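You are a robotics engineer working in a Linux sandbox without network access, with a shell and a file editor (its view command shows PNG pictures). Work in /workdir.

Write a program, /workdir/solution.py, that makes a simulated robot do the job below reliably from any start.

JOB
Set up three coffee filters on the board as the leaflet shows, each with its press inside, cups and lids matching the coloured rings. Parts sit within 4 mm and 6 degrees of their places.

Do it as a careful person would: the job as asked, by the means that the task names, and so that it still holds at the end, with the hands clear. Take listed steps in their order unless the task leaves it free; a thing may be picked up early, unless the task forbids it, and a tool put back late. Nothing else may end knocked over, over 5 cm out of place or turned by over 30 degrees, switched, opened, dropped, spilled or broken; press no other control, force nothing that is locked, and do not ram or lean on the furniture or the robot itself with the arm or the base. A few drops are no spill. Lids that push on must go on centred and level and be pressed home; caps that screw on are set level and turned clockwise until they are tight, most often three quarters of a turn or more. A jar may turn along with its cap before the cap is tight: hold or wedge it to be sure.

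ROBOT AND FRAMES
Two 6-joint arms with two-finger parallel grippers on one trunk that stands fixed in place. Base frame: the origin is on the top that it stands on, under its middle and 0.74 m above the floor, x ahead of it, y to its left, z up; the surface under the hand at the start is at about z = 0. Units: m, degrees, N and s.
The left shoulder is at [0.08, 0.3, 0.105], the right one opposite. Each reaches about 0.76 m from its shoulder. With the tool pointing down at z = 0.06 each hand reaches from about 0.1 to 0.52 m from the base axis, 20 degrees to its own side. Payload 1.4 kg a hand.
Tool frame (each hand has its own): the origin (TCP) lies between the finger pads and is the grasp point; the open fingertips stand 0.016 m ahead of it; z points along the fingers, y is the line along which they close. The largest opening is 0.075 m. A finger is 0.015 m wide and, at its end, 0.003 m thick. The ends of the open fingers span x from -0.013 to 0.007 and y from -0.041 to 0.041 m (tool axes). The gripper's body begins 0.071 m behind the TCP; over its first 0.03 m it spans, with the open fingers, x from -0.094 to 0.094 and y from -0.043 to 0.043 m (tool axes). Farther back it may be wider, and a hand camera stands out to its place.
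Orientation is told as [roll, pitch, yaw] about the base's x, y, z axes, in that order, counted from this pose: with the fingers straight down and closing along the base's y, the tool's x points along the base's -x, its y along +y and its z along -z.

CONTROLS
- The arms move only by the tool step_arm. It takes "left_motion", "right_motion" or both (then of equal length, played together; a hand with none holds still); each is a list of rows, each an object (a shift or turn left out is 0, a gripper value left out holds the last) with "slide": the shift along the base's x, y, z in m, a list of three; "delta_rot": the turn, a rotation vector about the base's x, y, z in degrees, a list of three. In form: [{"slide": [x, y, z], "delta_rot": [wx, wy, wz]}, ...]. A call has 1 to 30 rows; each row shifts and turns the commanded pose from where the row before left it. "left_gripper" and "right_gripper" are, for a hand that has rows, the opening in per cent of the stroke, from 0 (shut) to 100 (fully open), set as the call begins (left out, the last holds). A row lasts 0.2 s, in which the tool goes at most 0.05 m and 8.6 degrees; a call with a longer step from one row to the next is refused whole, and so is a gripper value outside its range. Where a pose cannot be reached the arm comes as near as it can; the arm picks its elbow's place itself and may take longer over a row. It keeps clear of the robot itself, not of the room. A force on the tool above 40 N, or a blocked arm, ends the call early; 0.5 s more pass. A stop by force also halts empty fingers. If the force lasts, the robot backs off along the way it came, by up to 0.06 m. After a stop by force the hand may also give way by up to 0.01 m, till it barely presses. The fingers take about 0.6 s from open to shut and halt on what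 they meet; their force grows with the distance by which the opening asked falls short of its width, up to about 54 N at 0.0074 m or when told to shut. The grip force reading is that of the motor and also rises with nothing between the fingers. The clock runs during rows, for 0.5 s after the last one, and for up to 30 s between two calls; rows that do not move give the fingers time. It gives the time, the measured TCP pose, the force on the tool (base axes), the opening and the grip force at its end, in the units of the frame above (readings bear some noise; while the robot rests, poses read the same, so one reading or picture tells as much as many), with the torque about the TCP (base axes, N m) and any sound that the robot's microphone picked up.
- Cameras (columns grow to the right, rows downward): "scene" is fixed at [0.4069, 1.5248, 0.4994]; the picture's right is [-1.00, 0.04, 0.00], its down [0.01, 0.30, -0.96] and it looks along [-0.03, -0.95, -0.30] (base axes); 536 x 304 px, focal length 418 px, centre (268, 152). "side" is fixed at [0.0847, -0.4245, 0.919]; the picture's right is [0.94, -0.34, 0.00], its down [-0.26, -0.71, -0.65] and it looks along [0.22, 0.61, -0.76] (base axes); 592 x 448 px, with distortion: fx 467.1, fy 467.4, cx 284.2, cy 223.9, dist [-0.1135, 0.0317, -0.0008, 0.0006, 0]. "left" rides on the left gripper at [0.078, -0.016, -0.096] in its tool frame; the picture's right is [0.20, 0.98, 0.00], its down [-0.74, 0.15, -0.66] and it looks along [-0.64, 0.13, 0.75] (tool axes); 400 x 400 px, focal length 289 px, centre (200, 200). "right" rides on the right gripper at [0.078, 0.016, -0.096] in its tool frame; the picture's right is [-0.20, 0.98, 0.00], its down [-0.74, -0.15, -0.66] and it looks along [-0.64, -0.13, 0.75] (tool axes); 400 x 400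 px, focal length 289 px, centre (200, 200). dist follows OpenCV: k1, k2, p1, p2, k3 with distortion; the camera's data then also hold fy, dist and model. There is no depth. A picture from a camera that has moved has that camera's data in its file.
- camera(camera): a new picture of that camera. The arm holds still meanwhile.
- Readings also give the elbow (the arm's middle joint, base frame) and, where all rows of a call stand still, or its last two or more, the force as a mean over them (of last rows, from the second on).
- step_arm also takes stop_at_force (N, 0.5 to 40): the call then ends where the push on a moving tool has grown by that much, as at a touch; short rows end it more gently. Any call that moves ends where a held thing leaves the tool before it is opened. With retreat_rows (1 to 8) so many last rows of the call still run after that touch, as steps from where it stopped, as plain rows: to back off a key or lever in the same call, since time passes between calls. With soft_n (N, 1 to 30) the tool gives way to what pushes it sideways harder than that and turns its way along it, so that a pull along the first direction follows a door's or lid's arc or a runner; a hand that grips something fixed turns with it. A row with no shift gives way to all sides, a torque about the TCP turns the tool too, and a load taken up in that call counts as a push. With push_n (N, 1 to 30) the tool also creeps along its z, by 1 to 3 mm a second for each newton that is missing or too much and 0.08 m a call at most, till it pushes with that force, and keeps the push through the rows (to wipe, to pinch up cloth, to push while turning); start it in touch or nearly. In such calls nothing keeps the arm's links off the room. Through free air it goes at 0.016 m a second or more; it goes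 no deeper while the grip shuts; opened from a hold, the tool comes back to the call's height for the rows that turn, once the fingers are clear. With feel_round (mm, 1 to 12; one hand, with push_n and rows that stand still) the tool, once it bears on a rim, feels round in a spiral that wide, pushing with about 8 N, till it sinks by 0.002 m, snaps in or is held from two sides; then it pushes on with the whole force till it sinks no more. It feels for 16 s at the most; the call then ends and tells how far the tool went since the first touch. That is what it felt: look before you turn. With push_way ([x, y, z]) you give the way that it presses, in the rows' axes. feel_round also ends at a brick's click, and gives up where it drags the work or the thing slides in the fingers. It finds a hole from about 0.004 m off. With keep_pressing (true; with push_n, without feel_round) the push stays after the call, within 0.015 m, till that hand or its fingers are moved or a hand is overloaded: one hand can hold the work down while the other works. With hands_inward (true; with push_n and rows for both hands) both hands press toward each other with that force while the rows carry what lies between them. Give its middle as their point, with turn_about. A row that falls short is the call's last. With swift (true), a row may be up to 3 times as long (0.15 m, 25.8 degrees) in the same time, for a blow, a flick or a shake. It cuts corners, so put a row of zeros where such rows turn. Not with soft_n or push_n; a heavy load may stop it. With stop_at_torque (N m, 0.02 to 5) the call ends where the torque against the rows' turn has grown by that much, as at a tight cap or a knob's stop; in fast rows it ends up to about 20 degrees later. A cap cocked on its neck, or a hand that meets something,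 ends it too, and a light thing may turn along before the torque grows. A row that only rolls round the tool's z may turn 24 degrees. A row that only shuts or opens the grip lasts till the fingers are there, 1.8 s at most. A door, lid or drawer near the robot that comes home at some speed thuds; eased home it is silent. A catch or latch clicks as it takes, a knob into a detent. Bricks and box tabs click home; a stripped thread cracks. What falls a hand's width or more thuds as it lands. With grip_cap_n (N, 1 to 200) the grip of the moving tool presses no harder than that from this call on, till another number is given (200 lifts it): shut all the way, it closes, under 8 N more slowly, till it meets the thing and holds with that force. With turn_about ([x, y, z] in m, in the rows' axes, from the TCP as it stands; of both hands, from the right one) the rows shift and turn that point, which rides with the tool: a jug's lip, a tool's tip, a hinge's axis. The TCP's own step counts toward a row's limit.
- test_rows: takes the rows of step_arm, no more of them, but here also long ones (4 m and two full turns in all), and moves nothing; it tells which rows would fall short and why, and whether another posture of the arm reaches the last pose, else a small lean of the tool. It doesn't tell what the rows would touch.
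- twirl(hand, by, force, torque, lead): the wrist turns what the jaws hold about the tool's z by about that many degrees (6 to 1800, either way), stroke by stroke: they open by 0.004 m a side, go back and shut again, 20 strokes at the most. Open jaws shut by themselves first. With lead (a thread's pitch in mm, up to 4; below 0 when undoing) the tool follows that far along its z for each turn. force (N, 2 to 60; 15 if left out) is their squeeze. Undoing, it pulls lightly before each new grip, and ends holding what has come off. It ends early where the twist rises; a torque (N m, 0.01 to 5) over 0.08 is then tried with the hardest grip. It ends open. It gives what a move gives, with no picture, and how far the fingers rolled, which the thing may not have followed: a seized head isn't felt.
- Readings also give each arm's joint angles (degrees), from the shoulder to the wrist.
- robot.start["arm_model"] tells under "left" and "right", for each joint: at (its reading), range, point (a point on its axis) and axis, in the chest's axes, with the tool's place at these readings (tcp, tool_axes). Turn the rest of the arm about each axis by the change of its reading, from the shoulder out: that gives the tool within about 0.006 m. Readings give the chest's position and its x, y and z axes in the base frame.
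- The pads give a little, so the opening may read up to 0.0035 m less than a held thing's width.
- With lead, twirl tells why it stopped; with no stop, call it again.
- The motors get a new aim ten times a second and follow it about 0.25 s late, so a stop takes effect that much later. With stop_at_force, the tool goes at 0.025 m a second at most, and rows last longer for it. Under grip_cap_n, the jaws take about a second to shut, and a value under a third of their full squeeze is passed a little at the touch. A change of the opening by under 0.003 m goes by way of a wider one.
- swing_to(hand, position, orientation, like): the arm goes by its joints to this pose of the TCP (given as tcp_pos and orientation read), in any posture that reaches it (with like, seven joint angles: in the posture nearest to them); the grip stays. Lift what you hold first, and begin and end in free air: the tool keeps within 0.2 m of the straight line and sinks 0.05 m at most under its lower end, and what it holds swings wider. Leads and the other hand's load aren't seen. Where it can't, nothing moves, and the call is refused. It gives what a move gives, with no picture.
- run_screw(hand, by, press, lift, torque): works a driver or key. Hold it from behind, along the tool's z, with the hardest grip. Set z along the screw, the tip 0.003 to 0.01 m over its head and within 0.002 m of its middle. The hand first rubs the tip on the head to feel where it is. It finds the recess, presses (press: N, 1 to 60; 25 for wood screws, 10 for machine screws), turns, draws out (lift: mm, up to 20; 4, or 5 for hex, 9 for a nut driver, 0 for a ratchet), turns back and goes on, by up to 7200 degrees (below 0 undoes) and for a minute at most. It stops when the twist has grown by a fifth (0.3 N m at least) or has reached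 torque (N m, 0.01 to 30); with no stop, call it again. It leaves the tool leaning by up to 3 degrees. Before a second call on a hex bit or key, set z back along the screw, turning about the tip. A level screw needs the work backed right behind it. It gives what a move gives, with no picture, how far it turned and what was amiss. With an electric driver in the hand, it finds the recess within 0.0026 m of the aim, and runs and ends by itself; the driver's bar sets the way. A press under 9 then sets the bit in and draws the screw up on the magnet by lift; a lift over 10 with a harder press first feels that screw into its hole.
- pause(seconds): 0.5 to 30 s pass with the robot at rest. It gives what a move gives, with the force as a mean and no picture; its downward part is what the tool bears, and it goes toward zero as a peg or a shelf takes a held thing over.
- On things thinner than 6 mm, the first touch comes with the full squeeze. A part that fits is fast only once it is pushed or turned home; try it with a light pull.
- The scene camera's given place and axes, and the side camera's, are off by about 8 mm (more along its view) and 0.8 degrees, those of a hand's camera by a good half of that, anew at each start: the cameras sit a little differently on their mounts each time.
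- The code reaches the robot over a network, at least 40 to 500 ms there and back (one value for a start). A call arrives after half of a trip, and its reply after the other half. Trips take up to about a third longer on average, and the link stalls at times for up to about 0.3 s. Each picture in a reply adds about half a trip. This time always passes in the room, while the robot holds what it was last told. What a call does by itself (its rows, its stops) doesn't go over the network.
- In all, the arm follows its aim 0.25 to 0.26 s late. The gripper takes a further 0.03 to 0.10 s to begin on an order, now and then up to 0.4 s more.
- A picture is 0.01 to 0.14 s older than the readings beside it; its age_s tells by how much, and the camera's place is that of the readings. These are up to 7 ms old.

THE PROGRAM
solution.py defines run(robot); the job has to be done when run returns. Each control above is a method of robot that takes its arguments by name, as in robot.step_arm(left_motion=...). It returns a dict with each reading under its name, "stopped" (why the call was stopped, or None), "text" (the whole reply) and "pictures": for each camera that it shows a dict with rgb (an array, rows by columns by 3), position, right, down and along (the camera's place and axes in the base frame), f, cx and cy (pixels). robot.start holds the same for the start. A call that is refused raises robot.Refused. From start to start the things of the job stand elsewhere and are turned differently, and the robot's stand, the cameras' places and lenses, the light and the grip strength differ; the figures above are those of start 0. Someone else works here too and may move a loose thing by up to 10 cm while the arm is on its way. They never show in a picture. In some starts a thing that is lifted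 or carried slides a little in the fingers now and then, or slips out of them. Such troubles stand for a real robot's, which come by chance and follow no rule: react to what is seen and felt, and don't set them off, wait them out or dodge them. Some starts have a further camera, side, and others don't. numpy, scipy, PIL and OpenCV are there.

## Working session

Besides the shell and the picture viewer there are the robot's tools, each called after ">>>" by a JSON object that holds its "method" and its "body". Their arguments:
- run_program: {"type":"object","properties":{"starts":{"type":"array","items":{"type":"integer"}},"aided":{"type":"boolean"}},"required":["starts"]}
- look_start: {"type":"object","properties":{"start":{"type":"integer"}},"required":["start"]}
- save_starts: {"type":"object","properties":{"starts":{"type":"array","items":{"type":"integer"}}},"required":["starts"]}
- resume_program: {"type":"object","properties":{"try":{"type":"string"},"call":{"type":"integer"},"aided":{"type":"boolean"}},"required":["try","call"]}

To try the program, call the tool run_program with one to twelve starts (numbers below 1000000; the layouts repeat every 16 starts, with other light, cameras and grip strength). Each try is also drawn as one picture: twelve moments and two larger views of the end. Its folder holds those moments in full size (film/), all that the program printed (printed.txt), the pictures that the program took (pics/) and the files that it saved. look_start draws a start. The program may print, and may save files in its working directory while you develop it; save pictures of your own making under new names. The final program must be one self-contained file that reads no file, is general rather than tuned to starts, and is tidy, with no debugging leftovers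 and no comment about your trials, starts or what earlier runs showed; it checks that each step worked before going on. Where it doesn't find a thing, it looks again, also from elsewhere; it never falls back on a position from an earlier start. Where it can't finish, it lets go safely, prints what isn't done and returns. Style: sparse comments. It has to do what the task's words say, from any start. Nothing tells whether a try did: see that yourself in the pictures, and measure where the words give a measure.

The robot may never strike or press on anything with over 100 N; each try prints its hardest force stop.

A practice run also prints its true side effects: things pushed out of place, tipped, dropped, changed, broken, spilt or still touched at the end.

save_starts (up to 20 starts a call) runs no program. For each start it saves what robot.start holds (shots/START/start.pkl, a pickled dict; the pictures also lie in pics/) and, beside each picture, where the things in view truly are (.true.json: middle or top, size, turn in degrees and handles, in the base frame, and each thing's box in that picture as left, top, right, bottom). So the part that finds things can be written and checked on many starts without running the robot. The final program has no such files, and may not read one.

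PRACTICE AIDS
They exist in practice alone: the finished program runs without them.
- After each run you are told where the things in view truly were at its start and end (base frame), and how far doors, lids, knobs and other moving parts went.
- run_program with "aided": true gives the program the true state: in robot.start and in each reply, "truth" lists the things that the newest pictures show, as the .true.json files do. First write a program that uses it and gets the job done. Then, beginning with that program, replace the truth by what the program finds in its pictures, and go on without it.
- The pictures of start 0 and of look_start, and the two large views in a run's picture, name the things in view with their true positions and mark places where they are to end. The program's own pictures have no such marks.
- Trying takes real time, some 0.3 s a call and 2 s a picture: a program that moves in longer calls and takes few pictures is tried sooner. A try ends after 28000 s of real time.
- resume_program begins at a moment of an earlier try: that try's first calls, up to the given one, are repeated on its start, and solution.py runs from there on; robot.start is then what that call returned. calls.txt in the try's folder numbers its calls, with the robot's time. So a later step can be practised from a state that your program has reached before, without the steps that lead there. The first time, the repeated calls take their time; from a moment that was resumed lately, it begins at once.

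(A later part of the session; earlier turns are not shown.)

```bash
cd /workdir; cat src/a_geom.py src/b_shapes.py
```

```text
"""Sets up three coffee filters: glasses into the board, then cups, presses and lids.

The hand camera is the measuring tool. Outlines of the round parts are fitted in each
picture, and all fits together give the parts' places and the arm's own errors.
"""
import re

import cv2
import numpy as np
from scipy.linalg import block_diag
from scipy.spatial import ConvexHull
from scipy.spatial.transform import Rotation

MM = 1e-3
DEG = np.pi / 180
EX, EY, UP = np.eye(3)
TOOL_DOWN = np.diag([-1.0, 1.0, -1.0])
CROSS = np.cross(np.eye(3), np.eye(3)[:, None]).reshape(3, 9)
JOINTS = [0, 1, 3, 4, 5, 6]
STROKE = 0.075


def dot(a, b):
    return np.einsum('...i,...i', a, b)


def norm(v):
    return np.sqrt(dot(v, v))


def unit(v):
    return v / (norm(v)[..., None] + 1e-12)


def skew(v):
    return (np.asarray(v) @ CROSS).reshape(np.shape(v) + (3,))


def rot(v):
    v = np.asarray(v, float)
    angle, K = norm(v)[..., None, None], skew(unit(v))
    return np.eye(3) + np.sin(angle) * K + (1 - np.cos(angle)) * K @ K


def rotvec(R):
    return Rotation.from_matrix(R).as_rotvec()


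def apply(R, v):
    return (R @ np.asarray(v)[..., None])[..., 0]


def cross(a, b):
    return apply(skew(a), b)


def wrap(a):
    return (a + np.pi) % (2 * np.pi) - np.pi


def within(v, middle, reach):
    return np.clip(v, middle - reach, middle + reach)


def heading(v):
    return np.arctan2(v[..., 1], v[..., 0])


def lean(axis):
    return np.arccos(np.clip(axis[..., 2], -1, 1))


def swing(a, b):
    """The shortest turn that takes direction a to direction b."""
    n = cross(a, b)
    return rot(unit(n) * np.arctan2(norm(n), a @ b))


def tool_axes(yaw, tilt):
    """Jaws closing level, fingers leaning by tilt toward the heading yaw."""
    yaw, tilt = np.broadcast_arrays(yaw, tilt)
    return rot(yaw[..., None] * UP) @ rot(-tilt[..., None] * EY) @ TOOL_DOWN


def read_pose(reply, hand):
    turn = Rotation.from_euler('xyz', reply[hand + '_orientation'], degrees=True)
    return np.array(reply[hand + '_tcp_pos']), turn.as_matrix() @ TOOL_DOWN


class Chain:
    """Kinematics of one arm, in batches, referred to the posture SQUARE."""
    SQUARE = np.array([0, 0, 90, 90, 90, 0]) * DEG

    def __init__(self, start, hand):
        model, chest = start['arm_model'][hand], np.array(start['chest position'])
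        self.limits = np.array(model['range'])[JOINTS] * DEG
        self.at = np.array(model['at'])[JOINTS] * DEG
        self.points = np.array(model['point'])[JOINTS] + chest
        self.axes = unit(np.array(model['axis'])[JOINTS])
        self.tcp, self.R = np.array(model['tcp']) + chest, np.array(model['tool_axes']).T
        self.tcp, _, self.points, axes = self.forward(self.SQUARE)
        self.at, self.axes, self.R = self.SQUARE, axes.round(), TOOL_DOWN
        self.foot = self.points[0] * [1, 1, 0]
        self.points[:, 1] = self.foot[1]
        self.wrist = np.r_[self.points[5, :2], self.points[4, 2]]

    def forward(self, q):
        """Tool place and axes, and each joint's point and axis."""
        q = np.asarray(q)
        R, t = np.broadcast_to(np.eye(3), q.shape[:-1] + (3, 3)), np.zeros(q.shape[:-1] + (3,))
        points, axes = [], []
        for i, (point, axis) in enumerate(zip(self.points, self.axes)):
            points.append(R @ point + t)
            axes.append(R @ axis)
            R = R @ rot((q[..., i, None] - self.at[i]) * axis)
            t = points[-1] - R @ point
        return R @ self.tcp + t, R @ self.R, np.stack(points, -2), np.stack(axes, -2)

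    def inverse(self, p, R):
        """Joint angles, and a margin that shrinks to 0 as the elbow gets too straight to steer."""
        D = R @ self.R.T
        w = p + D @ (self.wrist - self.tcp) - self.foot
        M = rot(-heading(w)[..., None] * UP) @ D
        pitch = np.arctan2(M[..., 0, 2], M[..., 2, 2])
        side = np.arcsin(np.clip(-M[..., 1, 2], -1, 1))
        roll = np.arctan2(M[..., 1, 0], M[..., 1, 1])

        def plane(v):
            return v[..., 2] + 1j * v[..., 0]

        shoulder, elbow, knuckle = self.points[1:4]
        upper, fore = plane(elbow - shoulder), plane(knuckle - elbow)
        goal = (w[..., 2] + 1j * norm(w[..., :2]) - plane(shoulder - self.foot)
                + plane(knuckle - self.wrist) * np.exp(1j * pitch))
        cos = (abs(goal) ** 2 - abs(upper) ** 2 - abs(fore) ** 2) / (2 * abs(upper * fore))
        bend = np.arccos(np.clip(cos, -1, 1))
        d3 = bend - np.angle(fore / upper)
        d2 = np.angle(goal / (upper + fore * np.exp(1j * d3)))
        q = self.at + np.stack([heading(w) * self.axes[0, 2], d2, d3, pitch - d2 - d3,
                                side * self.axes[4, 0], roll * self.axes[5, 2]], -1)
        return q, (bend - 14 * DEG) / 3.5

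    def room(self, q):
        return np.minimum(q - self.limits[:, 0], self.limits[:, 1] - q).min(-1)


class Shape:
    """A part that is round about its upright axis, given as (radius, height) in mm.

    profile runs from the middle of the foot outward and up. marks are further visible
    circles, with a band's width (0: a change of colour). bulk is a set of cylinders (radius,
    bottom, top) that holds the part, and main is the circle by which it is found. lying is
    the lean of its axis, in degrees, when it has toppled over.
    """

    def __init__(self, profile=(), marks=(), bulk=(), main=None, lying=None):
        self.profile = np.reshape(profile, (-1, 2)) * MM
        self.marks = np.reshape(marks, (-1, 3)) * MM
        self.bulk = np.reshape(bulk, (-1, 3)) * MM
        self.main, self.lying = np.array(main) * MM, lying
        self.radius, self.height = np.vstack([self.profile, self.marks[:, :2]]).max(0)

    def under(self, tilt):
        """How far the part reaches below its middle when it leans by tilt."""
        r, z = self.profile.T[..., None]
        return (r * np.sin(tilt) + (self.height / 2 - z) * np.cos(tilt)).max(0)

    def outline(self, away, high, scale):
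        """Edge points for an eye at (away, 0, high): place, tangent, line width, circle."""
        rows = []

        def add(r, z, a, tangent, width, circle):
            X = np.stack(np.broadcast_arrays(r * np.cos(a), r * np.sin(a), z), -1)
            rows.append(np.c_[X, np.broadcast_to(tangent, X.shape), np.tile([width, circle], (len(X), 1))])

        def around(r):
            n = int(np.clip(2 * np.pi * r * scale / 3.5, 6, 90))
            a = (np.arange(n) + 0.5) * 2 * np.pi / n
            return a, np.c_[-np.sin(a), np.cos(a), 0 * a]

        r, z = self.profile.T
        dr, dz = np.diff(r), np.diff(z)
        swell, base = dz * away, dz * r[:-1] + dr * (high - z[:-1])
        for k in range(len(dr)):
            if k and dr[k - 1] * dz[k] > dz[k - 1] * dr[k]:
                a, t = around(r[k])
                rim = (swell[k] * np.cos(a) > base[k]) != (swell[k - 1] * np.cos(a) > base[k - 1])
                add(r[k], z[k], a[rim], t[rim], 0, k)
            n = int(np.hypot(dr[k], dz[k] * away / np.hypot(away, high)) * scale / 4)
            if n and swell[k] > abs(base[k]):
                s = (np.arange(n) + 0.5) / n
                for a in np.arccos(base[k] / swell[k]) * np.array([-1, 1]):
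                    t = [dr[k] * np.cos(a), dr[k] * np.sin(a), dz[k]]
                    add(r[k] + s * dr[k], z[k] + s * dz[k], a, unit(np.array(t)), 0, 20 + k)
        if rows:
            edges = np.vstack(rows)
            rows = [edges[~self.blocks(edges[:, :3], np.array([away, 0, high]), 2.5 * MM)]]
        for k, (radius, level, width) in enumerate(self.marks):
            a, t = around(radius)
            shown = (np.cos(a) > 0) | (high > level or width > 0)
            add(radius, level, a[shown], t[shown], width, 40 + k)
        return np.vstack(rows)

    def blocks(self, X, eye, skin=0):
        """Which lines of sight from the points X to the eye pass through the part."""
        if not len(self.profile):
            return np.zeros(len(X), bool)
        r, z = self.profile[:-1].T
        dr, dz = np.diff(self.profile, axis=0).T
        dz = np.where(abs(dz) < 1e-5, 1e-5, dz)
        d = unit(eye - X)
        r0, r1 = r + (X[:, 2:] - z) * dr / dz, d[:, 2:] * dr / dz
        a = dot(d[:, :2], d[:, :2])[:, None] - r1 ** 2
        b = dot(X[:, :2], d[:, :2])[:, None] - r0 * r1
        square = b * b - a * (dot(X[:, :2], X[:, :2])[:, None] - r0 ** 2)
        t = (-b + np.sqrt(abs(square)) * np.array([-1, 1])[:, None, None]) / (a + 1e-15)
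        s = (X[:, 2:] + t * d[:, 2:] - z) / dz
        hit = (square > 0) & (s >= 0) & (s <= 1) & (t > skin) & (t < norm(eye - X)[:, None])
        return hit.any((0, 2))


SHAPES = {
    'ring': Shape(marks=[(36, 31.1, 0), (29.75, 31.1, 0)], main=(36, 31)),
    'glass': Shape([(0, 1), (25.1, 1), (29.6, 74)], [(28.4, 73.7, 2.4), (23.2, 21, 0)],
                   bulk=[(30, 0, 75)], main=(28.4, 73.7), lying=86),
    'cup': Shape([(0, 0), (24, 0), (24, 5.3), (37.6, 5.3), (38.9, 8.5), (28.1, 8.5), (28, 57), (27.4, 57.3),
                  (26.6, 22), (0, 22)], bulk=[(39, 0, 10), (29, 0, 58)], main=(27.6, 57.2), lying=102),
    'press': Shape([(0, 1.4), (24.2, 1.4), (24.25, 3), (3.4, 3), (3.4, 16.2), (6.5, 16.2), (6.3, 27.4), (0, 27.4)],
                   bulk=[(25, 0, 3), (7, 0, 28)], main=(24.25, 2.5), lying=125),
    'lid': Shape([(0, 0), (23.2, 0), (23.2, 7.2), (29.6, 7.2), (29.55, 8.1), (22, 11.5), (12, 14.2), (7, 15),
                  (6.95, 27.2), (0, 27.2)], bulk=[(30, 0, 10), (20, 0, 15), (8, 0, 28)], main=(29.6, 7.7), lying=140),
}
COLOURS, HUES = ('red', 'gold', 'green'), (22, 85, 200)
BOARD = np.array([0.165, 0.056, 0.031])


class Grasp:
    """How a kind of part is held and seated; lengths in mm.

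    point lies in the tool frame and comes within slack of the part's axis at the given level.
    tilts bound the fingers' lean in degrees. seat is the height of the part's foot over the foot
    of what it sits on; it enters that at entry, and is first held a gap above.
    """

    def __init__(self, point, level, slack, width, opening, release, back, tilts, seat=0, entry=0, gap=21):
        self.point, self.tilts = np.array(point) * MM, np.array(tilts) * DEG
        self.level, self.slack, self.width, self.opening, self.release, self.back, self.seat, self.entry, self.gap = (
            np.array([level, slack, width, opening, release, back, seat, entry, gap]) * MM)

    def target(self, pose):
        return pose[:3] + self.level * pose[3:]

    def tcp(self, pose, R):
        return self.target(pose) - apply(R, self.point)

    def depth(self, base):
        return self.entry - self.seat if base else 0

    def hover(self, base):
        return self.depth(base) + self.gap

    def away(self, R):
        """The shift back along the fingers that takes them clear of the part."""
        return R[..., 2] / np.minimum(R[..., 2:, 2], -0.55) * self.back


GRASPS = {
    'glass': Grasp((-2, 0, 0), 58, 2.2, 57, 75, 72, 50, (-5, 45), 19, 31, 34),
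    'cup': Grasp((-2, 0, 0), 44, 2.2, 56, 75, 72, 48, (-5, 45), 69.2, 75, 32),
    'press': Grasp((-1, 0, 6), 25, 1.4, 12, 36, 22, 42, (5, 33), 22, 58),
    'lid': Grasp((-1, 0, 6), 28.5, 1.4, 14, 36, 32, 36, (-5, 33), 52, 58),
}
TOPPLED = {
    'glass': Grasp((-2, 0, 0), 45, 2.2, 56, 75, 75, 50, (-52, 52)),
    'cup': Grasp((-2, 0, 0), 36, 2.2, 56, 75, 75, 50, (-52, 52)),
    'press': Grasp((-1, 0, 5), 2.2, 1.6, 48, 70, 70, 42, (-44, 44)),
    'lid': Grasp((-1, 0, 5), 7.6, 1.6, 58, 75, 75, 42, (-44, 44)),
}
UPTURNED_CUP = Grasp((0, 0, 12.5), 1.5, 1.2, 47, 70, 70, 36, (-8, 8))
BASES = {'glass': 'ring', 'cup': 'glass', 'press': 'cup', 'lid': 'cup'}


def grasp_for(kind, axis):
    if kind == 'cup' and lean(axis) > 160 * DEG:
        return UPTURNED_CUP
    return (TOPPLED if lean(axis) > 62 * DEG else GRASPS)[kind]


# Sections of a finger from its tip back: tool z, tool x of its far edge, thickness.
FINGER = np.array([(15.2, -5, 2.5), (-12, -29, 7.5), (-25, -41, 12.7), (-62, -62, 29)]) * MM
FINGER_EDGE = 6.5 * MM
# Its outline for the hand camera, with y counted from the pad.
FINGER_OUTLINE = np.array([(-41, 1.76, -25.1), (-21.6, 0.2, -4.1), (-5.1, 0, 14.9), (5.75, 0, 15),
                           (6.5, 2.54, 15.15), (6.5, 7.45, -12), (6.7, 12.66, -25.1)]) * MM
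PALM = np.array([(-0.094, 0.002), (-0.08, 0.08), (-0.12, -0.067)])


def corners(spans):
    return np.stack(np.meshgrid(*spans), -1).reshape(-1, 3)


def hand_hulls(width):
    """The fingers and the palm as convex bodies in the tool frame."""
    bodies = [corners(PALM)]
    for side in (-1, 1):
        for piece in (FINGER[:2], FINGER[1:]):
            bodies.append([(x, side * (width / 2 + y), z) for z, far, thick in piece
                           for x in (FINGER_EDGE, far) for y in (0, thick)])
    return [ConvexHull(body).equations for body in bodies]


def hull_blocks(planes, X, eye, margin):
    near = planes[:, :3] @ eye + planes[:, 3] - margin
    far = X @ planes[:, :3].T + planes[:, 3] - margin
    t = near / (near - far + 1e-15)
    enter = np.where(near > 0, np.where(far > 0, 2, t), 0).max(1)
    leave = np.where((near <= 0) & (far > 0), t, 1).min(1)
    return enter < leave


def finger_outline(width):
    points, tangents = [], []
    for side in (-1, 1):
        line = (FINGER_OUTLINE + EY * width / 2) * [1, side, 1]
        for a, b, n in zip(line, line[1:], (7, 8, 6, 3, 12, 8)):
            points.append(a + np.linspace(0.18, 0.82, n)[:, None] * (b - a))
            tangents += [unit(b - a)] * n
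    return np.vstack(points), np.array(tangents)
```

```bash
cd /workdir; cat src/c_vision.py src/d_world.py
```

```text
class Picture:
    """One picture of a hand camera; eye and axes are the camera's estimated pose."""

    def __init__(self, data):
        self.f, self.centre = data['f'], np.array([data['cx'], data['cy']]) - 0.5
        rgb = np.asarray(data['rgb'], np.float32)
        self.size = np.array(rgb.shape[1::-1])
        gain = np.clip(200 / np.percentile(rgb.max(2), 85), 0.8, 2.0)
        self.rgb = cv2.GaussianBlur(rgb * np.float32(gain), (0, 0), 0.6)
        energy, _ = grain(self.rgb, 1.0, 1)
        self.floor = 6 + 3 * float(np.percentile(energy, 40))
        self.fine = grain(self.rgb, 0.8, self.floor)[1]
        self.coarse = grain(self.rgb, 1.6, self.floor)[1]
        high, low = self.rgb.max(2), self.rgb.min(2)
        self.table = np.median(self.rgb[(high >= 0.7 * np.percentile(high, 85)) & (low >= 0.55 * high)], 0)
        self.eye, self.axes = np.zeros(3), np.eye(3)

    def project(self, X):
        Y = (X - self.eye) @ self.axes
        return Y[..., :2] / np.maximum(Y[..., 2:], 0.01) * self.f + self.centre, Y

    def inside(self, X, border=4):
        uv, Y = self.project(X)
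        return (Y[..., 2] > 0.03) & ((uv > border) & (uv < self.size - 1 - border)).all(-1)

    def sample(self, uv, image=None):
        maps = uv.reshape(-1, *uv.shape[-2:]).astype(np.float32)
        values = cv2.remap(self.rgb if image is None else image, maps, None,
                           cv2.INTER_CUBIC if image is None else cv2.INTER_LINEAR,
                           borderMode=cv2.BORDER_REPLICATE)
        return values.reshape(*uv.shape[:-1], -1)

    def colours(self, uv):
        """Hue from -60 to 300 degrees, saturation and brightness; the table counts as white."""
        rgb = np.maximum(self.sample(uv), 1) / self.table
        hue, saturation, value = cv2.cvtColor(np.float32(rgb)[None], cv2.COLOR_RGB2HSV)[0].T
        return (hue + 60) % 360 - 60, saturation, value

    def geometry(self, X, tangent):
        """Pixels, edge normals, and how each pixel moves with its point."""
        uv, Y = self.project(X)
        depth = np.maximum(Y[:, 2], 0.01)[:, None, None]
        flow = (self.axes.T[:2] - Y[:, :2, None] / depth * self.axes[:, 2]) * self.f / depth
        return uv, unit(apply(flow, tangent))[:, ::-1] * [1, -1], flow

    def agreement(self, uv, normal, field):
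        """From 1 where an edge runs as expected to -1 where one runs across."""
        twice = np.c_[normal[:, 0] ** 2 - normal[:, 1] ** 2, 2 * normal[:, 0] * normal[:, 1]]
        return dot(self.sample(uv, field), twice)

    def edges(self, uv, normal, widths, reach):
        """Offset along each normal to the likeliest edge or band, and its weight."""
        offsets = np.arange(-reach - 1, reach + 1.01, 0.5)
        half = np.where(widths > 0, np.maximum(widths / 2, 1.0), 0)[:, None]

        def slope(shift):
            points = uv[:, None] + normal[:, None] * (offsets + shift)[..., None]
            return self.sample(points + normal[:, None] / 2) - self.sample(points - normal[:, None] / 2)

        strength = np.sqrt(np.maximum(dot(slope(half), slope(-half)) * np.where(half > 0, -1, 1), 0))
        before, here, after = strength[:, :-2], strength[:, 1:-1], strength[:, 2:]
        peak = (here >= after) & (here > before)
        best = np.argmax(peak * np.sqrt(here) * np.exp(-0.5 * (offsets[1:-1] / reach) ** 2), 1)
        a, b, c, found = (v[np.arange(len(uv)), best] for v in (before, here, after, peak))
        offset = offsets[1:-1][best] + found * 0.25 * (a - c) / np.minimum(a - 2 * b + c, -1e-6)
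        along = np.mean([self.agreement(uv + normal * (offset[:, None] + s), normal, self.fine) for s in (half, -half)], 0)
        return offset, found * np.clip(along / 0.6, 0, 1) * np.clip(b / np.sqrt(self.floor) - 0.7, 0, 1)


def grain(rgb, blur, floor):
    """Edge energy, and edge direction as a doubled angle that fades below the floor."""
    gx, gy = cv2.Sobel(rgb, -1, 1, 0) / 8, cv2.Sobel(rgb, -1, 0, 1) / 8
    xx, xy, yy = (cv2.GaussianBlur(dot(a, b), (0, 0), blur) for a, b in ((gx, gx), (gx, gy), (gy, gy)))
    return xx + yy, np.dstack([xx - yy, 2 * xy]) / (xx + yy + np.float32(floor))[..., None]


def axis_of(pose):
    """A part's pose is the middle of its foot and the direction of its axis."""
    return unit(pose[3:])


def upright(foot):
    return np.r_[foot, UP]


def doubt(aside, high, tilt):
    """The covariance of a pose, from mm and degrees."""
    return np.diag([aside * MM, aside * MM, high * MM] + [tilt * DEG] * 3) ** 2


def frame_of(pose, toward=EX):
    z = axis_of(pose)
    y = unit(cross(z, toward + 1e-9))
    return np.array([cross(y, z), y, z]).T


class Outline:
    """The edge points of a part that a picture should show."""

    def __init__(self, pic, shape, pose, hidden):
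        sight = pic.eye - pose[:3]
        R = frame_of(pose, sight)
        self.scale = pic.f / norm(sight - R[:, 2] * shape.height / 2)
        rows = shape.outline(sight @ R[:, 0], sight @ R[:, 2], self.scale)
        X = pose[:3] + rows[:, :3] @ R.T
        seen = pic.inside(X)
        if seen.any():
            seen[seen] = ~hidden(X[seen])
        self.share, rows = seen.mean(), rows[seen]
        self.X, self.tangent = X[seen], rows[:, 3:6] @ R.T
        self.uv, self.normal, flow = pic.geometry(self.X, self.tangent)
        arm = self.X - pose[:3]
        turn = -skew(arm) @ skew(R[:, 2])
        self.flow = np.concatenate([flow, flow @ turn], 2)
        self.jacobian = (self.normal[:, None] @ self.flow)[:, 0]
        radial = unit(arm - np.outer(arm @ R[:, 2], R[:, 2]))
        self.swell = np.c_[dot(self.jacobian[:, :3], radial), self.jacobian[:, :3] @ R[:, 2]]
        self.widths, self.circle = rows[:, 6] * abs(self.swell[:, 0]), rows[:, 7]


def search(pic, uv, normal, flow, spread):
    """The change of pose, within what is plausible, that lays an outline best on edges."""
    root = np.linalg.cholesky(spread)
    _, size, ways = np.linalg.svd((normal[:, None] @ flow)[:, 0] @ root, full_matrices=False)
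    size, pitch = size / np.sqrt(len(uv)) + 1e-9, 0.9
    while np.prod(2 * (3.2 * size // pitch) + 1) > 12000:
        pitch *= 1.15
    ticks = [np.arange(-(3.2 * s // pitch), 3.2 * s // pitch + 1) * pitch / s for s in size]
    grid = np.stack(np.meshgrid(*ticks), -1).reshape(-1, len(size))
    grid = grid[norm(grid) < 3.8]
    steps = grid @ ways @ root.T
    some = slice(None, None, len(uv) // 70 + 1)
    moved = uv[some] + np.tensordot(steps, flow[some], (1, 2))
    score = pic.agreement(moved, normal[some], pic.coarse).mean(1)
    return steps[np.argmax(score - 0.006 * dot(grid, grid))]


def settle(jacobian, offset, weight, known, error, tolerance):
    """Robust least squares against a prior; gives the step and the final weights."""
    step = np.zeros(len(known))
    for _ in range(4):
        w = weight / (1 + ((offset - jacobian @ step) / tolerance) ** 2) ** 2 / 0.5 ** 2
        step = np.linalg.solve(jacobian.T * w @ jacobian + known, jacobian.T @ (w * offset) - known @ error)
    return step, w


def whitened(information, pull):
    """Rows and values of unit-noise measurements that hold the same information."""
    size, ways = np.linalg.eigh(information)
    ways, size = ways[:, size > 1e-3], np.sqrt(size[size > 1e-3])
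    return ways.T * size[:, None], ways.T @ pull / size


class Fit:
    """A part's pose as one picture shows it, starting from a guess with its covariance."""

    def __init__(self, pic, shape, guess, spread, hidden):
        self.pose, self.quality, self.support = guess.copy(), 0.0, 0.0
        line = Outline(pic, shape, guess, hidden)
        self.share = line.share
        if len(line.uv) < 12:
            return
        self.pose += search(pic, line.uv, line.normal, line.flow, spread)
        known = np.linalg.inv(spread)
        for reach in (3.5, 2.5, 2.0, 1.5):
            line = Outline(pic, shape, self.pose, hidden)
            if len(line.uv) < 12:
                return
            tolerance = 0.8 + 0.3 * MM * line.scale
            offset, weight = pic.edges(line.uv, line.normal, line.widths, reach)
            step, w = settle(line.jacobian, offset, weight, known, self.pose - guess, tolerance * reach / 1.5)
            self.pose += step
        offset = offset - line.jacobian @ step
        good = weight * (abs(offset) < tolerance)
        self.uv, self.share, self.quality, self.support = line.uv, line.share, good.mean(), good.sum()
        self.dbg = line, offset, weight, good

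        # Each circle may be a little off in radius and height, and the whole in place.
        blur = np.hypot(0.15 * MM, 0.2 / line.scale)
        own = line.circle[:, None] == np.unique(line.circle)
        slack = np.c_[(own[:, :, None] * line.swell[:, None]).reshape(len(own), -1) * blur,
                      line.jacobian * np.repeat([blur, 0.3 * DEG], 3)]
        A = np.c_[line.jacobian, slack]
        H, b = A.T * w @ A, A.T @ (w * offset)
        K = np.linalg.solve(H[6:, 6:] + np.eye(len(H) - 6), H[6:, :6])
        self.rows, self.values = whitened(H[:6, :6] - H[:6, 6:] @ K, b[:6] - K.T @ b[6:])
        self.place, self.axis = (self.pose[:3] - pic.eye) @ pic.axes, axis_of(self.pose) @ pic.axes

    def sound(self):
        return self.quality > 0.6 and self.support > 25

    def pose_in(self, pic):
        return np.r_[pic.eye + pic.axes @ self.place, pic.axes @ self.axis]


class Thing:
    def __init__(self, kind, colour, at):
        self.kind, self.colour, self.shape = kind, colour, SHAPES[kind]
        self.slot = slice(at, at + 6)
        self.found, self.fallen, self.base, self.grasp = False, False, None, GRASPS.get(kind)
        self.hits = self.misses = 0

    def __str__(self):
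        return f'{self.colour} {self.kind}' if self.colour else self.kind

    def toppled(self):
        return self.grasp is not GRASPS[self.kind]

    def root(self):
        return self.base.root() if self.base else self


def standing(aside):
    return doubt(aside, 0.15, 0.1)


class World:
    """A Kalman filter over the arm's errors, the camera's mount and the things' poses."""
    OFFSET, STAND, MOUNT, SAG, PLAY, REST = (slice(*s) for s in ((0, 6), (6, 12), (12, 18), (18, 24), (24, 30), (30, 36)))
    PRIOR = np.r_[[2 * DEG] * 6, [2 * MM] * 3, [0.7 * DEG] * 3, [4 * MM] * 3, [0.35 * DEG] * 3,
                  np.array([0.01, 0.7, 0.7, 2, 2, 2]) * DEG, [0.1 * DEG] * 6, [0.6 * MM] * 3, [0.12 * DEG] * 3]

    def __init__(self, chain, hand):
        self.chain = chain
        side = 1 if hand == 'left' else -1
        along, right = unit(np.array([-0.643, side * 0.133, 0.754])), np.array([side * 0.2025, 0.979, 0])
        down = unit(cross(along, right))
        self.lens, self.lens_axes = np.array([0.0782, -side * 0.0162, -0.0964]), np.array([cross(down, along), down, along]).T
        self.things = [Thing(kind, colour if kind in ('ring', 'cup', 'lid') else None, 36 + 18 * i + 6 * k)
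                       for i, kind in enumerate(SHAPES) for k, colour in enumerate(COLOURS)]
        self.x = np.r_[0 * self.PRIOR, np.tile(upright(np.zeros(3)), len(self.things))]
        self.P = block_diag(np.diag(self.PRIOR ** 2), *[standing(20)] * len(self.things))
        self.q, self.way, self.mount_known = np.zeros(6), np.zeros(6), False

    def pose(self, thing):
        return np.r_[self.x[thing.slot][:3], axis_of(self.x[thing.slot])]

    def place(self, thing):
        return self.pose(thing)[:3]

    def axis(self, thing):
        return self.pose(thing)[3:]

    def of_kind(self, kind):
        return [t for t in self.things if t.kind == kind]

    def stacked(self, ring, kind):
        return next((t for t in self.of_kind(kind) if t.root() is ring), None)

    def put(self, thing, pose, spread):
        """Forgets what was known of a thing and gives it a new pose."""
        s = thing.slot
        self.P[s] = self.P[:, s] = 0
        self.x[s], thing.found, thing.misses = pose, True, 0
        self.loosen(thing, spread)

    def loosen(self, thing, spread):
        self.P[thing.slot, thing.slot] += spread

    def moments(self, q):
        """The weight that each joint carries, roughly, in kg m."""
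        p, _, points, axes = self.chain.forward(q)
        masses = ((0.8, points[..., 2, :], 2), (1.2, points[..., 3, :], 3), (1.0, (p + 2 * points[..., 5, :]) / 3, 6))
        return sum(m * dot(axes, cross(c[..., None, :] - points, -UP)) * (np.arange(6) < n) for m, c, n in masses)

    def bend(self, q, way):
        return self.x[self.OFFSET] + self.x[self.SAG] * self.moments(q) + self.x[self.PLAY] * way

    def tool(self, q, way=0):
        """Where the tool and the joints truly are at the joint readings q."""
        p, R, points, axes = self.chain.forward(q + self.bend(q, way))
        foot, stand, rest = self.chain.foot, self.x[self.STAND], self.x[self.REST]
        B = rot(stand[3:])
        p, points = ((v - foot) @ B.T + foot + stand[:3] + rest[:3] for v in (p, points))
        return p, rot(rest[3:]) @ B @ R, points, axes @ B.T

    def joints(self, p, R, way=0):
        """The joint readings that truly put the tool at a pose, and their room to the limits."""
        foot, stand, rest = self.chain.foot, self.x[self.STAND], self.x[self.REST]
        B = rot(stand[3:])
        q, stretch = self.chain.inverse((p - foot - stand[:3] - rest[:3]) @ B + foot, (rot(rest[3:]) @ B).T @ R)
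        q = q - self.bend(q, way)
        return q, np.minimum(self.chain.room(q), stretch)

    def mount(self):
        mount = self.x[self.MOUNT]
        return self.lens + mount[:3], rot(mount[3:]) @ self.lens_axes

    def advance(self, q, way):
        """What the model doesn't explain fades and arises anew as the arm moves."""
        keep = 0.96 * np.exp(-norm(q - self.q) / (30 * DEG))
        s, self.q, self.way = self.REST, q, way
        self.x[s] *= keep
        self.P[s] *= keep
        self.P[:, s] *= keep
        self.P[s, s] += np.diag(self.PRIOR[s] ** 2) * (1 - keep ** 2)

    def aim(self, pic):
        """Sets the picture's pose, and gives its derivative (shift, turn) by the state."""
        p, R, points, axes = self.tool(self.q, self.way)
        lens, lens_axes = self.mount()
        pic.eye, pic.axes = p + R @ lens, R @ lens_axes

        def about(point):
            return np.block([[np.eye(3), -skew(pic.eye - point)], [np.zeros((3, 3)), np.eye(3)]])

        J = np.zeros((6, len(self.x)))
        J[:, self.OFFSET] = joints = np.c_[cross(axes, pic.eye - points), axes].T
        J[:, self.SAG], J[:, self.PLAY] = joints * self.moments(self.q), joints * self.way
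        J[:, self.STAND], J[:, self.REST], J[:, self.MOUNT] = about(self.chain.foot), about(p), block_diag(R, R)
        return J

    def apparent(self, pic, thing, pose):
        """How the pose at which a thing appears in the picture depends on the state."""
        J = self.aim(pic)
        H = np.r_[-J[:3] + skew(pose[:3] - pic.eye) @ J[3:], skew(axis_of(pose)) @ J[3:]]
        if thing:
            H[:, thing.slot] = np.eye(6)
        return H

    def spread(self, pic, thing):
        H = self.apparent(pic, thing, self.pose(thing))
        return H @ self.P @ H.T

    def update(self, measure, gate=np.inf):
        """measure() gives rows and misfits of unit noise; it is linearised twice."""
        before = self.x.copy()
        for _ in range(2):
            H, misfit = measure()
            misfit = misfit + H @ (self.x - before)
            S = H @ self.P @ H.T + np.eye(len(H))
            if misfit @ np.linalg.solve(S, misfit) > gate:
                self.x = before
                return False
            gain = np.linalg.solve(S, H @ self.P).T
            self.x = before + gain @ misfit
        self.P = self.P - gain @ S @ gain.T
        self.P = (self.P + self.P.T) / 2
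        return True

    def absorb(self, pic, thing, fit, gate=30):
        def measure():
            H = self.apparent(pic, thing, self.pose(thing))
            return fit.rows @ H, fit.values + fit.rows @ (fit.pose_in(pic) - self.pose(thing))

        taken = self.update(measure, gate)
        self.aim(pic)
        return taken

    def find_fingers(self, pic, width):
        """Measures the camera's mount by the outline of the open fingers."""
        X, tangent = finger_outline(width)
        s, before = self.MOUNT, self.x.copy()
        spread = self.P[s, s] + np.diag([0.3 * MM] * 3 + [0.05 * DEG] * 3) ** 2
        for reach in (0, 4, 3, 2, 1.5, 1.5):
            pic.eye, pic.axes = self.mount()
            uv, normal, flow = pic.geometry(X, tangent)
            flow = np.concatenate([-flow, flow @ skew(X - pic.eye)], 2)
            if not reach:
                self.x[s] += search(pic, uv, normal, flow, spread)
                continue
            J = (normal[:, None] @ flow)[:, 0]
            offset, weight = pic.edges(uv, normal, np.zeros(len(uv)), reach)
            step, w = settle(J, offset, weight, np.linalg.inv(spread), (self.x - before)[s], reach)
            self.x[s] += step
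        offset, found, self.x = offset - J @ step, self.x[s].copy(), before
        if np.mean(weight * (abs(offset) < 1.2)) > 0.7:
            rows, values = whitened(J.T * w @ J / 4, J.T @ (w * offset) / 4)
            H = np.zeros((len(rows), len(self.x)))
            H[:, s] = rows
            self.mount_known = self.update(lambda: (H, values + rows @ (found - self.x[s])), 40)
```

```bash
cd /workdir; cat src/e_sight.py
```

```text
def circles(pic, shape, blocked):
    """Places on the table where the picture shows the main circle of a shape."""
    (radius, level), pitch, half = shape.main, 1.6 * MM, 270
    along = pic.axes[:, 2]
    middle = pic.eye + unit(along * [1, 1, 0]) * min(0.3, (pic.eye[2] - level) * np.tan(lean(-along)))
    origin = np.r_[middle[:2] - half * pitch, level]
    K = np.array([[pic.f, 0, pic.centre[0]], [0, pic.f, pic.centre[1]], [0, 0, 1]])
    warp = K @ pic.axes.T @ np.c_[EX * pitch, EY * pitch, origin - pic.eye]
    flat, free = (cv2.warpPerspective(image, warp, (2 * half, 2 * half), flags=cv2.INTER_LINEAR | cv2.WARP_INVERSE_MAP)
                  for image in (pic.rgb, np.float32(~blocked)))
    field = grain(flat, 1.0, pic.floor)[1] * cv2.erode(free, np.ones((5, 5)))[..., None]
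    n = int(radius / pitch) + 3
    x, y = np.meshgrid(np.arange(-n, n + 1), np.arange(-n, n + 1))
    band, angle = np.exp(-0.5 * ((np.hypot(x, y) - radius / pitch) / 0.8) ** 2), 2 * np.arctan2(y, x)
    kernel = np.dstack([band * np.cos(angle), band * np.sin(angle)]) / band.sum()
    score = np.pad(cv2.matchTemplate(field, np.float32(kernel), cv2.TM_CCORR), n)
    rows, cols = np.nonzero((score >= cv2.dilate(score, np.ones((9, 9)))) & (score > 0.4))
    order = np.argsort(-score[rows, cols])[:14]
    return [np.r_[origin[:2] + pitch * np.array([cols[i], rows[i]]), 0] for i in order]


def vague(place, eye, share, tilt):
    """The covariance of a first guess, whose distance is unsure by a share."""
    return doubt(2, 2, tilt) + block_diag(share ** 2 * np.outer(place - eye, place - eye), np.zeros((3, 3)))


def tint(pic, shape, pose, hidden, radius, level):
    """Hue, saturation and brightness round a circle of a part."""
    a = np.linspace(0, 2 * np.pi, 32, endpoint=False)
    R, ring = frame_of(pose), np.c_[radius * np.cos(a), radius * np.sin(a), np.full(32, level)] * MM
    X = pose[:3] + ring @ R.T
    own = shape.blocks(ring, (pic.eye - pose[:3]) @ R, 2.5 * MM) & (shape is not SHAPES['glass'])
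    X = X[pic.inside(X) & ~own & ~hidden(X)]
    if len(X) < 4:
        return None
    hue, saturation, value = pic.colours(pic.project(X)[0])
    rich = saturation >= np.median(saturation)
    return np.median(hue[rich]), np.median(saturation[rich]), np.median(value)


# Two circles (radius, height) on each kind, and the saturation and brightness that it has there.
SKINS = {
    'ring': (((32.8, 31), 0.2, 1, 0.65, 9), ((43, 31), 0.25, 0.7, 0, 0.9)),
    'glass': (((14, 22), 0, 0.3, 0.85, 9), ((26, 40), 0, 0.5, 0.5, 9)),
    'cup': (((34, 9), 0.5, 1, 0.3, 9), ((12, 58), 0, 1, 0, 0.75)),
    'press': (((16, 3), 0, 0.36, 0.8, 9), ((3, 28.2), 0, 0.36, 0.7, 9)),
    'lid': (((20, 12.5), 0.4, 1, 0.38, 9), ((3, 28.2), 0, 0.33, 0, 1.1)),
}
SURE = {'ring': 0.8, 'glass': 0.68, 'cup': 0.85, 'press': 0.85, 'lid': 0.9}


def identify(pic, kind, pose, hidden):
    """The colour of what has been fitted: '' if it has none, None if it isn't of that kind."""
    for circle, dull, vivid, dark, bright in SKINS[kind][::-1]:
        skin = tint(pic, SHAPES[kind], pose, hidden, *circle)
        if skin is None or not (dull <= skin[1] <= vivid and dark <= skin[2] <= bright):
            return None
    hue, saturation, _ = skin
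    if kind in ('glass', 'press'):
        return '' if kind == 'glass' or saturation < 0.05 or hue > 180 else None
    return (*COLOURS, None)[np.searchsorted(HUES, hue)]


class Sight:
    """Keeps the world up to date from pictures."""

    def __init__(self, world):
        self.world, self.held, self.grip = world, None, None
        self.pic, self.hulls, self.seen = None, [], {}

    def board(self):
        """The middle of the board's foot and its axes; y points away from the robot."""
        rings = [self.world.place(t) for t in self.world.of_kind('ring') if t.found]
        if len(rings) < 3:
            return None
        middle = np.mean(rings, 0)
        along = unit(max((a - b for a in rings for b in rings), key=norm) * [1, 1, 0])
        along *= np.sign(cross(UP, along) @ (middle - self.world.chain.foot))
        return middle, np.array([along, cross(UP, along), UP]).T

    def hand_blocks(self, pic, X, hulls):
        lens, lens_axes = self.world.mount()
        local = (X - pic.eye) @ pic.axes @ lens_axes.T + lens
        return np.any([hull_blocks(planes, local, lens, 1.0 * MM) for planes in hulls], 0)

    def hand_mask(self, hulls):
        pic = self.pic
        uv = np.stack(np.meshgrid(*(np.arange(2, n, 4) for n in pic.size)), -1)
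        rays = np.dstack([(uv - pic.centre) / pic.f, np.ones(uv.shape[:2])]).reshape(-1, 3)
        return self.hand_blocks(pic, pic.eye + rays @ pic.axes.T, hulls).reshape(uv.shape[:2]).repeat(4, 0).repeat(4, 1)

    def hider(self, skip=None):
        """A test for points that the hand, the board or another thing hides in the present picture."""
        pic, hulls = self.pic, self.hulls

        def hidden(X):
            eye, out = pic.eye, self.hand_blocks(pic, X, hulls)
            toward = unit(X.mean(0) - eye)
            for thing in self.world.things:
                pose = self.world.pose(thing)
                if thing.found and thing is not skip and norm(cross(pose[:3] + 0.03 * UP - eye, toward)) < 0.1:
                    R = frame_of(pose)
                    out |= thing.shape.blocks((X - pose[:3]) @ R, (eye - pose[:3]) @ R)
            board = self.board()
            if board and not (skip and skip.kind == 'ring'):
                planes = np.c_[np.r_[np.eye(3), -np.eye(3)], -np.r_[BOARD, BOARD]]
                out |= hull_blocks(planes, (X - board[0]) @ board[1], (eye - board[0]) @ board[1], 0)
            return out
        return hidden

    def take(self, data, q, way, width):
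        self.pic, self.hulls, self.seen = Picture(data), hand_hulls(width), {}
        self.log = []
        if width > STROKE - 4 * MM and not self.world.mount_known:
            self.world.find_fingers(self.pic, width)
        self.world.advance(q, way)
        self.world.aim(self.pic)

    def fit(self, thing):
        spread = self.world.spread(self.pic, thing) + doubt(1.2, 0.5, 0.3)
        return Fit(self.pic, thing.shape, self.world.pose(thing), spread, self.hider(thing))

    def track(self):
        """Measures every known thing in view, and counts a miss for each that is gone."""
        world, pic = self.world, self.pic
        covered = [t.base for t in world.things if t.kind == 'cup']
        ahead = [t for t in world.things if t.found and t is not self.held and t not in covered
                 and pic.inside(world.place(t) + t.shape.main[1] * UP, -60) and norm(world.place(t) - pic.eye) < 0.7]
        doubtful = {}
        for thing in sorted(ahead, key=lambda t: (t.colour is None, norm(world.place(t) - pic.eye))):
            fit = self.fit(thing)
            self.log.append((thing, fit))
            if fit.sound() and (thing.kind != 'glass' or fit.share > 0.5):
                (self.seen if world.absorb(pic, thing, fit) else doubtful)[thing] = fit
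            elif fit.share > 0.7 and fit.quality < (0.6 if thing.hits < 4 else 0.3):
                thing.misses += 1
        for thing, fit in doubtful.items():
            if (fit.quality > 0.7 and fit.share > 0.68) if thing.kind == 'glass' else fit.quality > 0.8:
                world.loosen(thing, doubt(3, 1, 1.5) if thing.base or thing.fallen else doubt(3, 0, 0))
                if world.absorb(pic, thing, fit):
                    self.seen[thing] = fit
        for thing in list(self.seen):
            thing.hits, thing.misses = thing.hits + 1, 0
            if not thing.base and any(t.kind == thing.kind and t is not thing and t.found and t.hits >= thing.hits
                                      and norm(world.place(t) - world.place(thing)) < 0.02 for t in self.seen):
                thing.found = False
                del self.seen[thing]
        if self.held:
            world.x[self.held.slot] = self.carried_pose()

    def sightings(self, kinds):
        """Unexplained parts on the table in the picture, the best first."""
        pic, hidden, blocked, found = self.pic, self.hider(), self.hand_mask(self.hulls), []
        for kind in kinds:
            for place in circles(pic, SHAPES[kind], blocked):
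                if not self.plausible(place):
                    continue
                fit = Fit(pic, SHAPES[kind], upright(place), vague(place, pic.eye, 0.02, 3), hidden)
                if fit.sound() and fit.share > 0.65 and fit.quality > SURE[kind]:
                    colour = identify(pic, kind, fit.pose, hidden)
                    self.log.append(((kind, colour), fit))
                    if colour is not None:
                        found.append((kind, colour or None, place, fit))
        return sorted(found, key=lambda f: (f[0] == 'press', -f[3].quality * f[3].support ** 0.3))

    def plausible(self, place):
        """Parts stand within reach, off the leaflet and apart from what is known."""
        return (self.workspace(place) and norm(place - self.pic.eye) < 0.75
                and all(norm((place - self.world.place(t))[:2]) > (0.045 if t in self.seen else 0.025)
                        for t in self.world.things if t.found and not t.misses))

    def workspace(self, X):
        board, reach = self.board(), norm((X - self.world.chain.foot)[..., :2])
        inside = (reach < 0.82) & (reach > 0.05) & (norm(X[..., :2]) > 0.06)
        return inside & ((X - board[0]) @ board[1][:, 1] < 0.16) if board else inside

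    def discover(self, kinds):
        """Gives each unexplained part in view to the thing that it most likely is."""
        world = self.world
        for kind, colour, place, fit in self.sightings(kinds):
            place = fit.pose_in(self.pic)[:3]
            place = (place - (place - self.pic.eye) * place[2] / (place - self.pic.eye)[2]) * [1, 1, 0]
            open_slots = [t for t in world.of_kind(kind) if t.colour == colour and t not in self.seen
                          and t is not self.held and t.base is None and (not t.found or t.misses)]
            if not open_slots or not self.plausible(place):
                continue
            thing = min(open_slots, key=lambda t: norm(world.place(t) - place) if t.found else 0.12)
            before, old = (world.x.copy(), world.P.copy(), thing.found, thing.misses), world.place(thing)
            world.put(thing, upright(place), standing(100))
            if world.absorb(self.pic, thing, fit, 20):
                thing.hits, self.seen[thing] = 1, fit
                world.loosen(thing, doubt(1, 2, 3) * thing.fallen)
                for rider in world.things:
                    if rider.base and rider.root() is thing:
                        world.put(rider, upright(world.place(rider) + world.place(thing) - old), doubt(20, 1, 0.2))
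            else:
                world.x, world.P, thing.found, thing.misses = before
                world.aim(self.pic)

    def seize(self, part, q, way):
        """From now on the part rides with the camera; the jaws have centred it."""
        world = self.world
        p, R = world.tool(q, way)[:2]
        lens, lens_axes = world.mount()
        pose = world.pose(part)
        foot = (pose[:3] - p) @ R
        foot[1] *= 0.3
        self.held, self.grip, part.base = part, ((foot - lens) @ lens_axes, axis_of(pose) @ R @ lens_axes), None

    def in_tool(self):
        """The held part's foot and axis in the tool frame."""
        lens, lens_axes = self.world.mount()
        return lens + lens_axes @ self.grip[0], lens_axes @ self.grip[1]

    def bearing(self, most):
        """Where the held part meets its seat and what is then up, in the frame of a tool that leans by most at the most."""
        (foot, axis), shape = self.in_tool(), self.held.shape
        tilt = np.arctan2(-axis[0], -axis[2])
        excess = tilt - within(tilt, 0, most)
        if not excess:
            return foot, axis
        up = rot(-excess * EY) @ axis
        return foot + axis * shape.height / 2 - up * shape.under(abs(excess)), up

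    def carried_pose(self):
        return np.r_[self.pic.eye + self.pic.axes @ self.grip[0], self.pic.axes @ self.grip[1]]

    def watch_grip(self):
        """Measures how the held part sits; it may have slid along the pads or turned between them."""
        pic, part = self.pic, self.held
        guess, R = self.carried_pose(), pic.axes @ self.world.mount()[1].T
        pivot, hidden = self.pinch(), self.hider(part)

        def attempt(angle, shift, slip, twist):
            turned = rot(angle * R[:, 1])
            lever, axis = turned @ (guess[:3] - pivot - shift * axis_of(guess)), turned @ axis_of(guess)
            turn = np.r_[cross(R[:, 1], lever), cross(R[:, 1], axis)]
            ways = np.array([np.r_[R[:, 0], 0, 0, 0] * slip, np.r_[R[:, 2], 0, 0, 0] * slip, turn * twist])
            return Fit(pic, part.shape, np.r_[pivot + lever, axis], ways.T @ ways + doubt(0.7, 0.7, 0.7), hidden)

        fit = attempt(0, 0, 0.7 * MM, 1 * DEG)
        for enough, shifts in ((0.72 if part.kind == 'glass' else 0.85, [0]), (0.65, [-20, -10, 10, 20])):
            if fit.share > 0.5 and fit.quality < enough:
                other = max((attempt(angle * DEG, shift * MM, 4 * MM, 4 * DEG) for angle in range(-48, 49, 8) for shift in shifts),
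                            key=lambda f: f.quality * min(f.share, 0.7))
                fit = other if other.sound() and other.quality > fit.quality + 0.05 else fit
        self.log.append((part, fit))
        if fit.sound():
            self.grip, self.seen[part] = (fit.place, fit.axis), fit
        self.world.x[part.slot] = self.carried_pose()

    def pinch(self):
        """Where the pads hold the part."""
        lens, lens_axes = self.world.mount()
        return self.pic.eye + self.pic.axes @ ((self.held.grasp.point - lens) @ lens_axes)

    def let_go(self, foot, base):
        part, self.held = self.held, None
        self.world.put(part, upright(foot), doubt(1.2, 1.2, 1.5) if base else standing(3))
        part.base, part.grasp, part.fallen = base, GRASPS[part.kind], False
        while base and base.base:
            self.world.loosen(base, doubt(0.5, 0, 0))
            base = base.base
```

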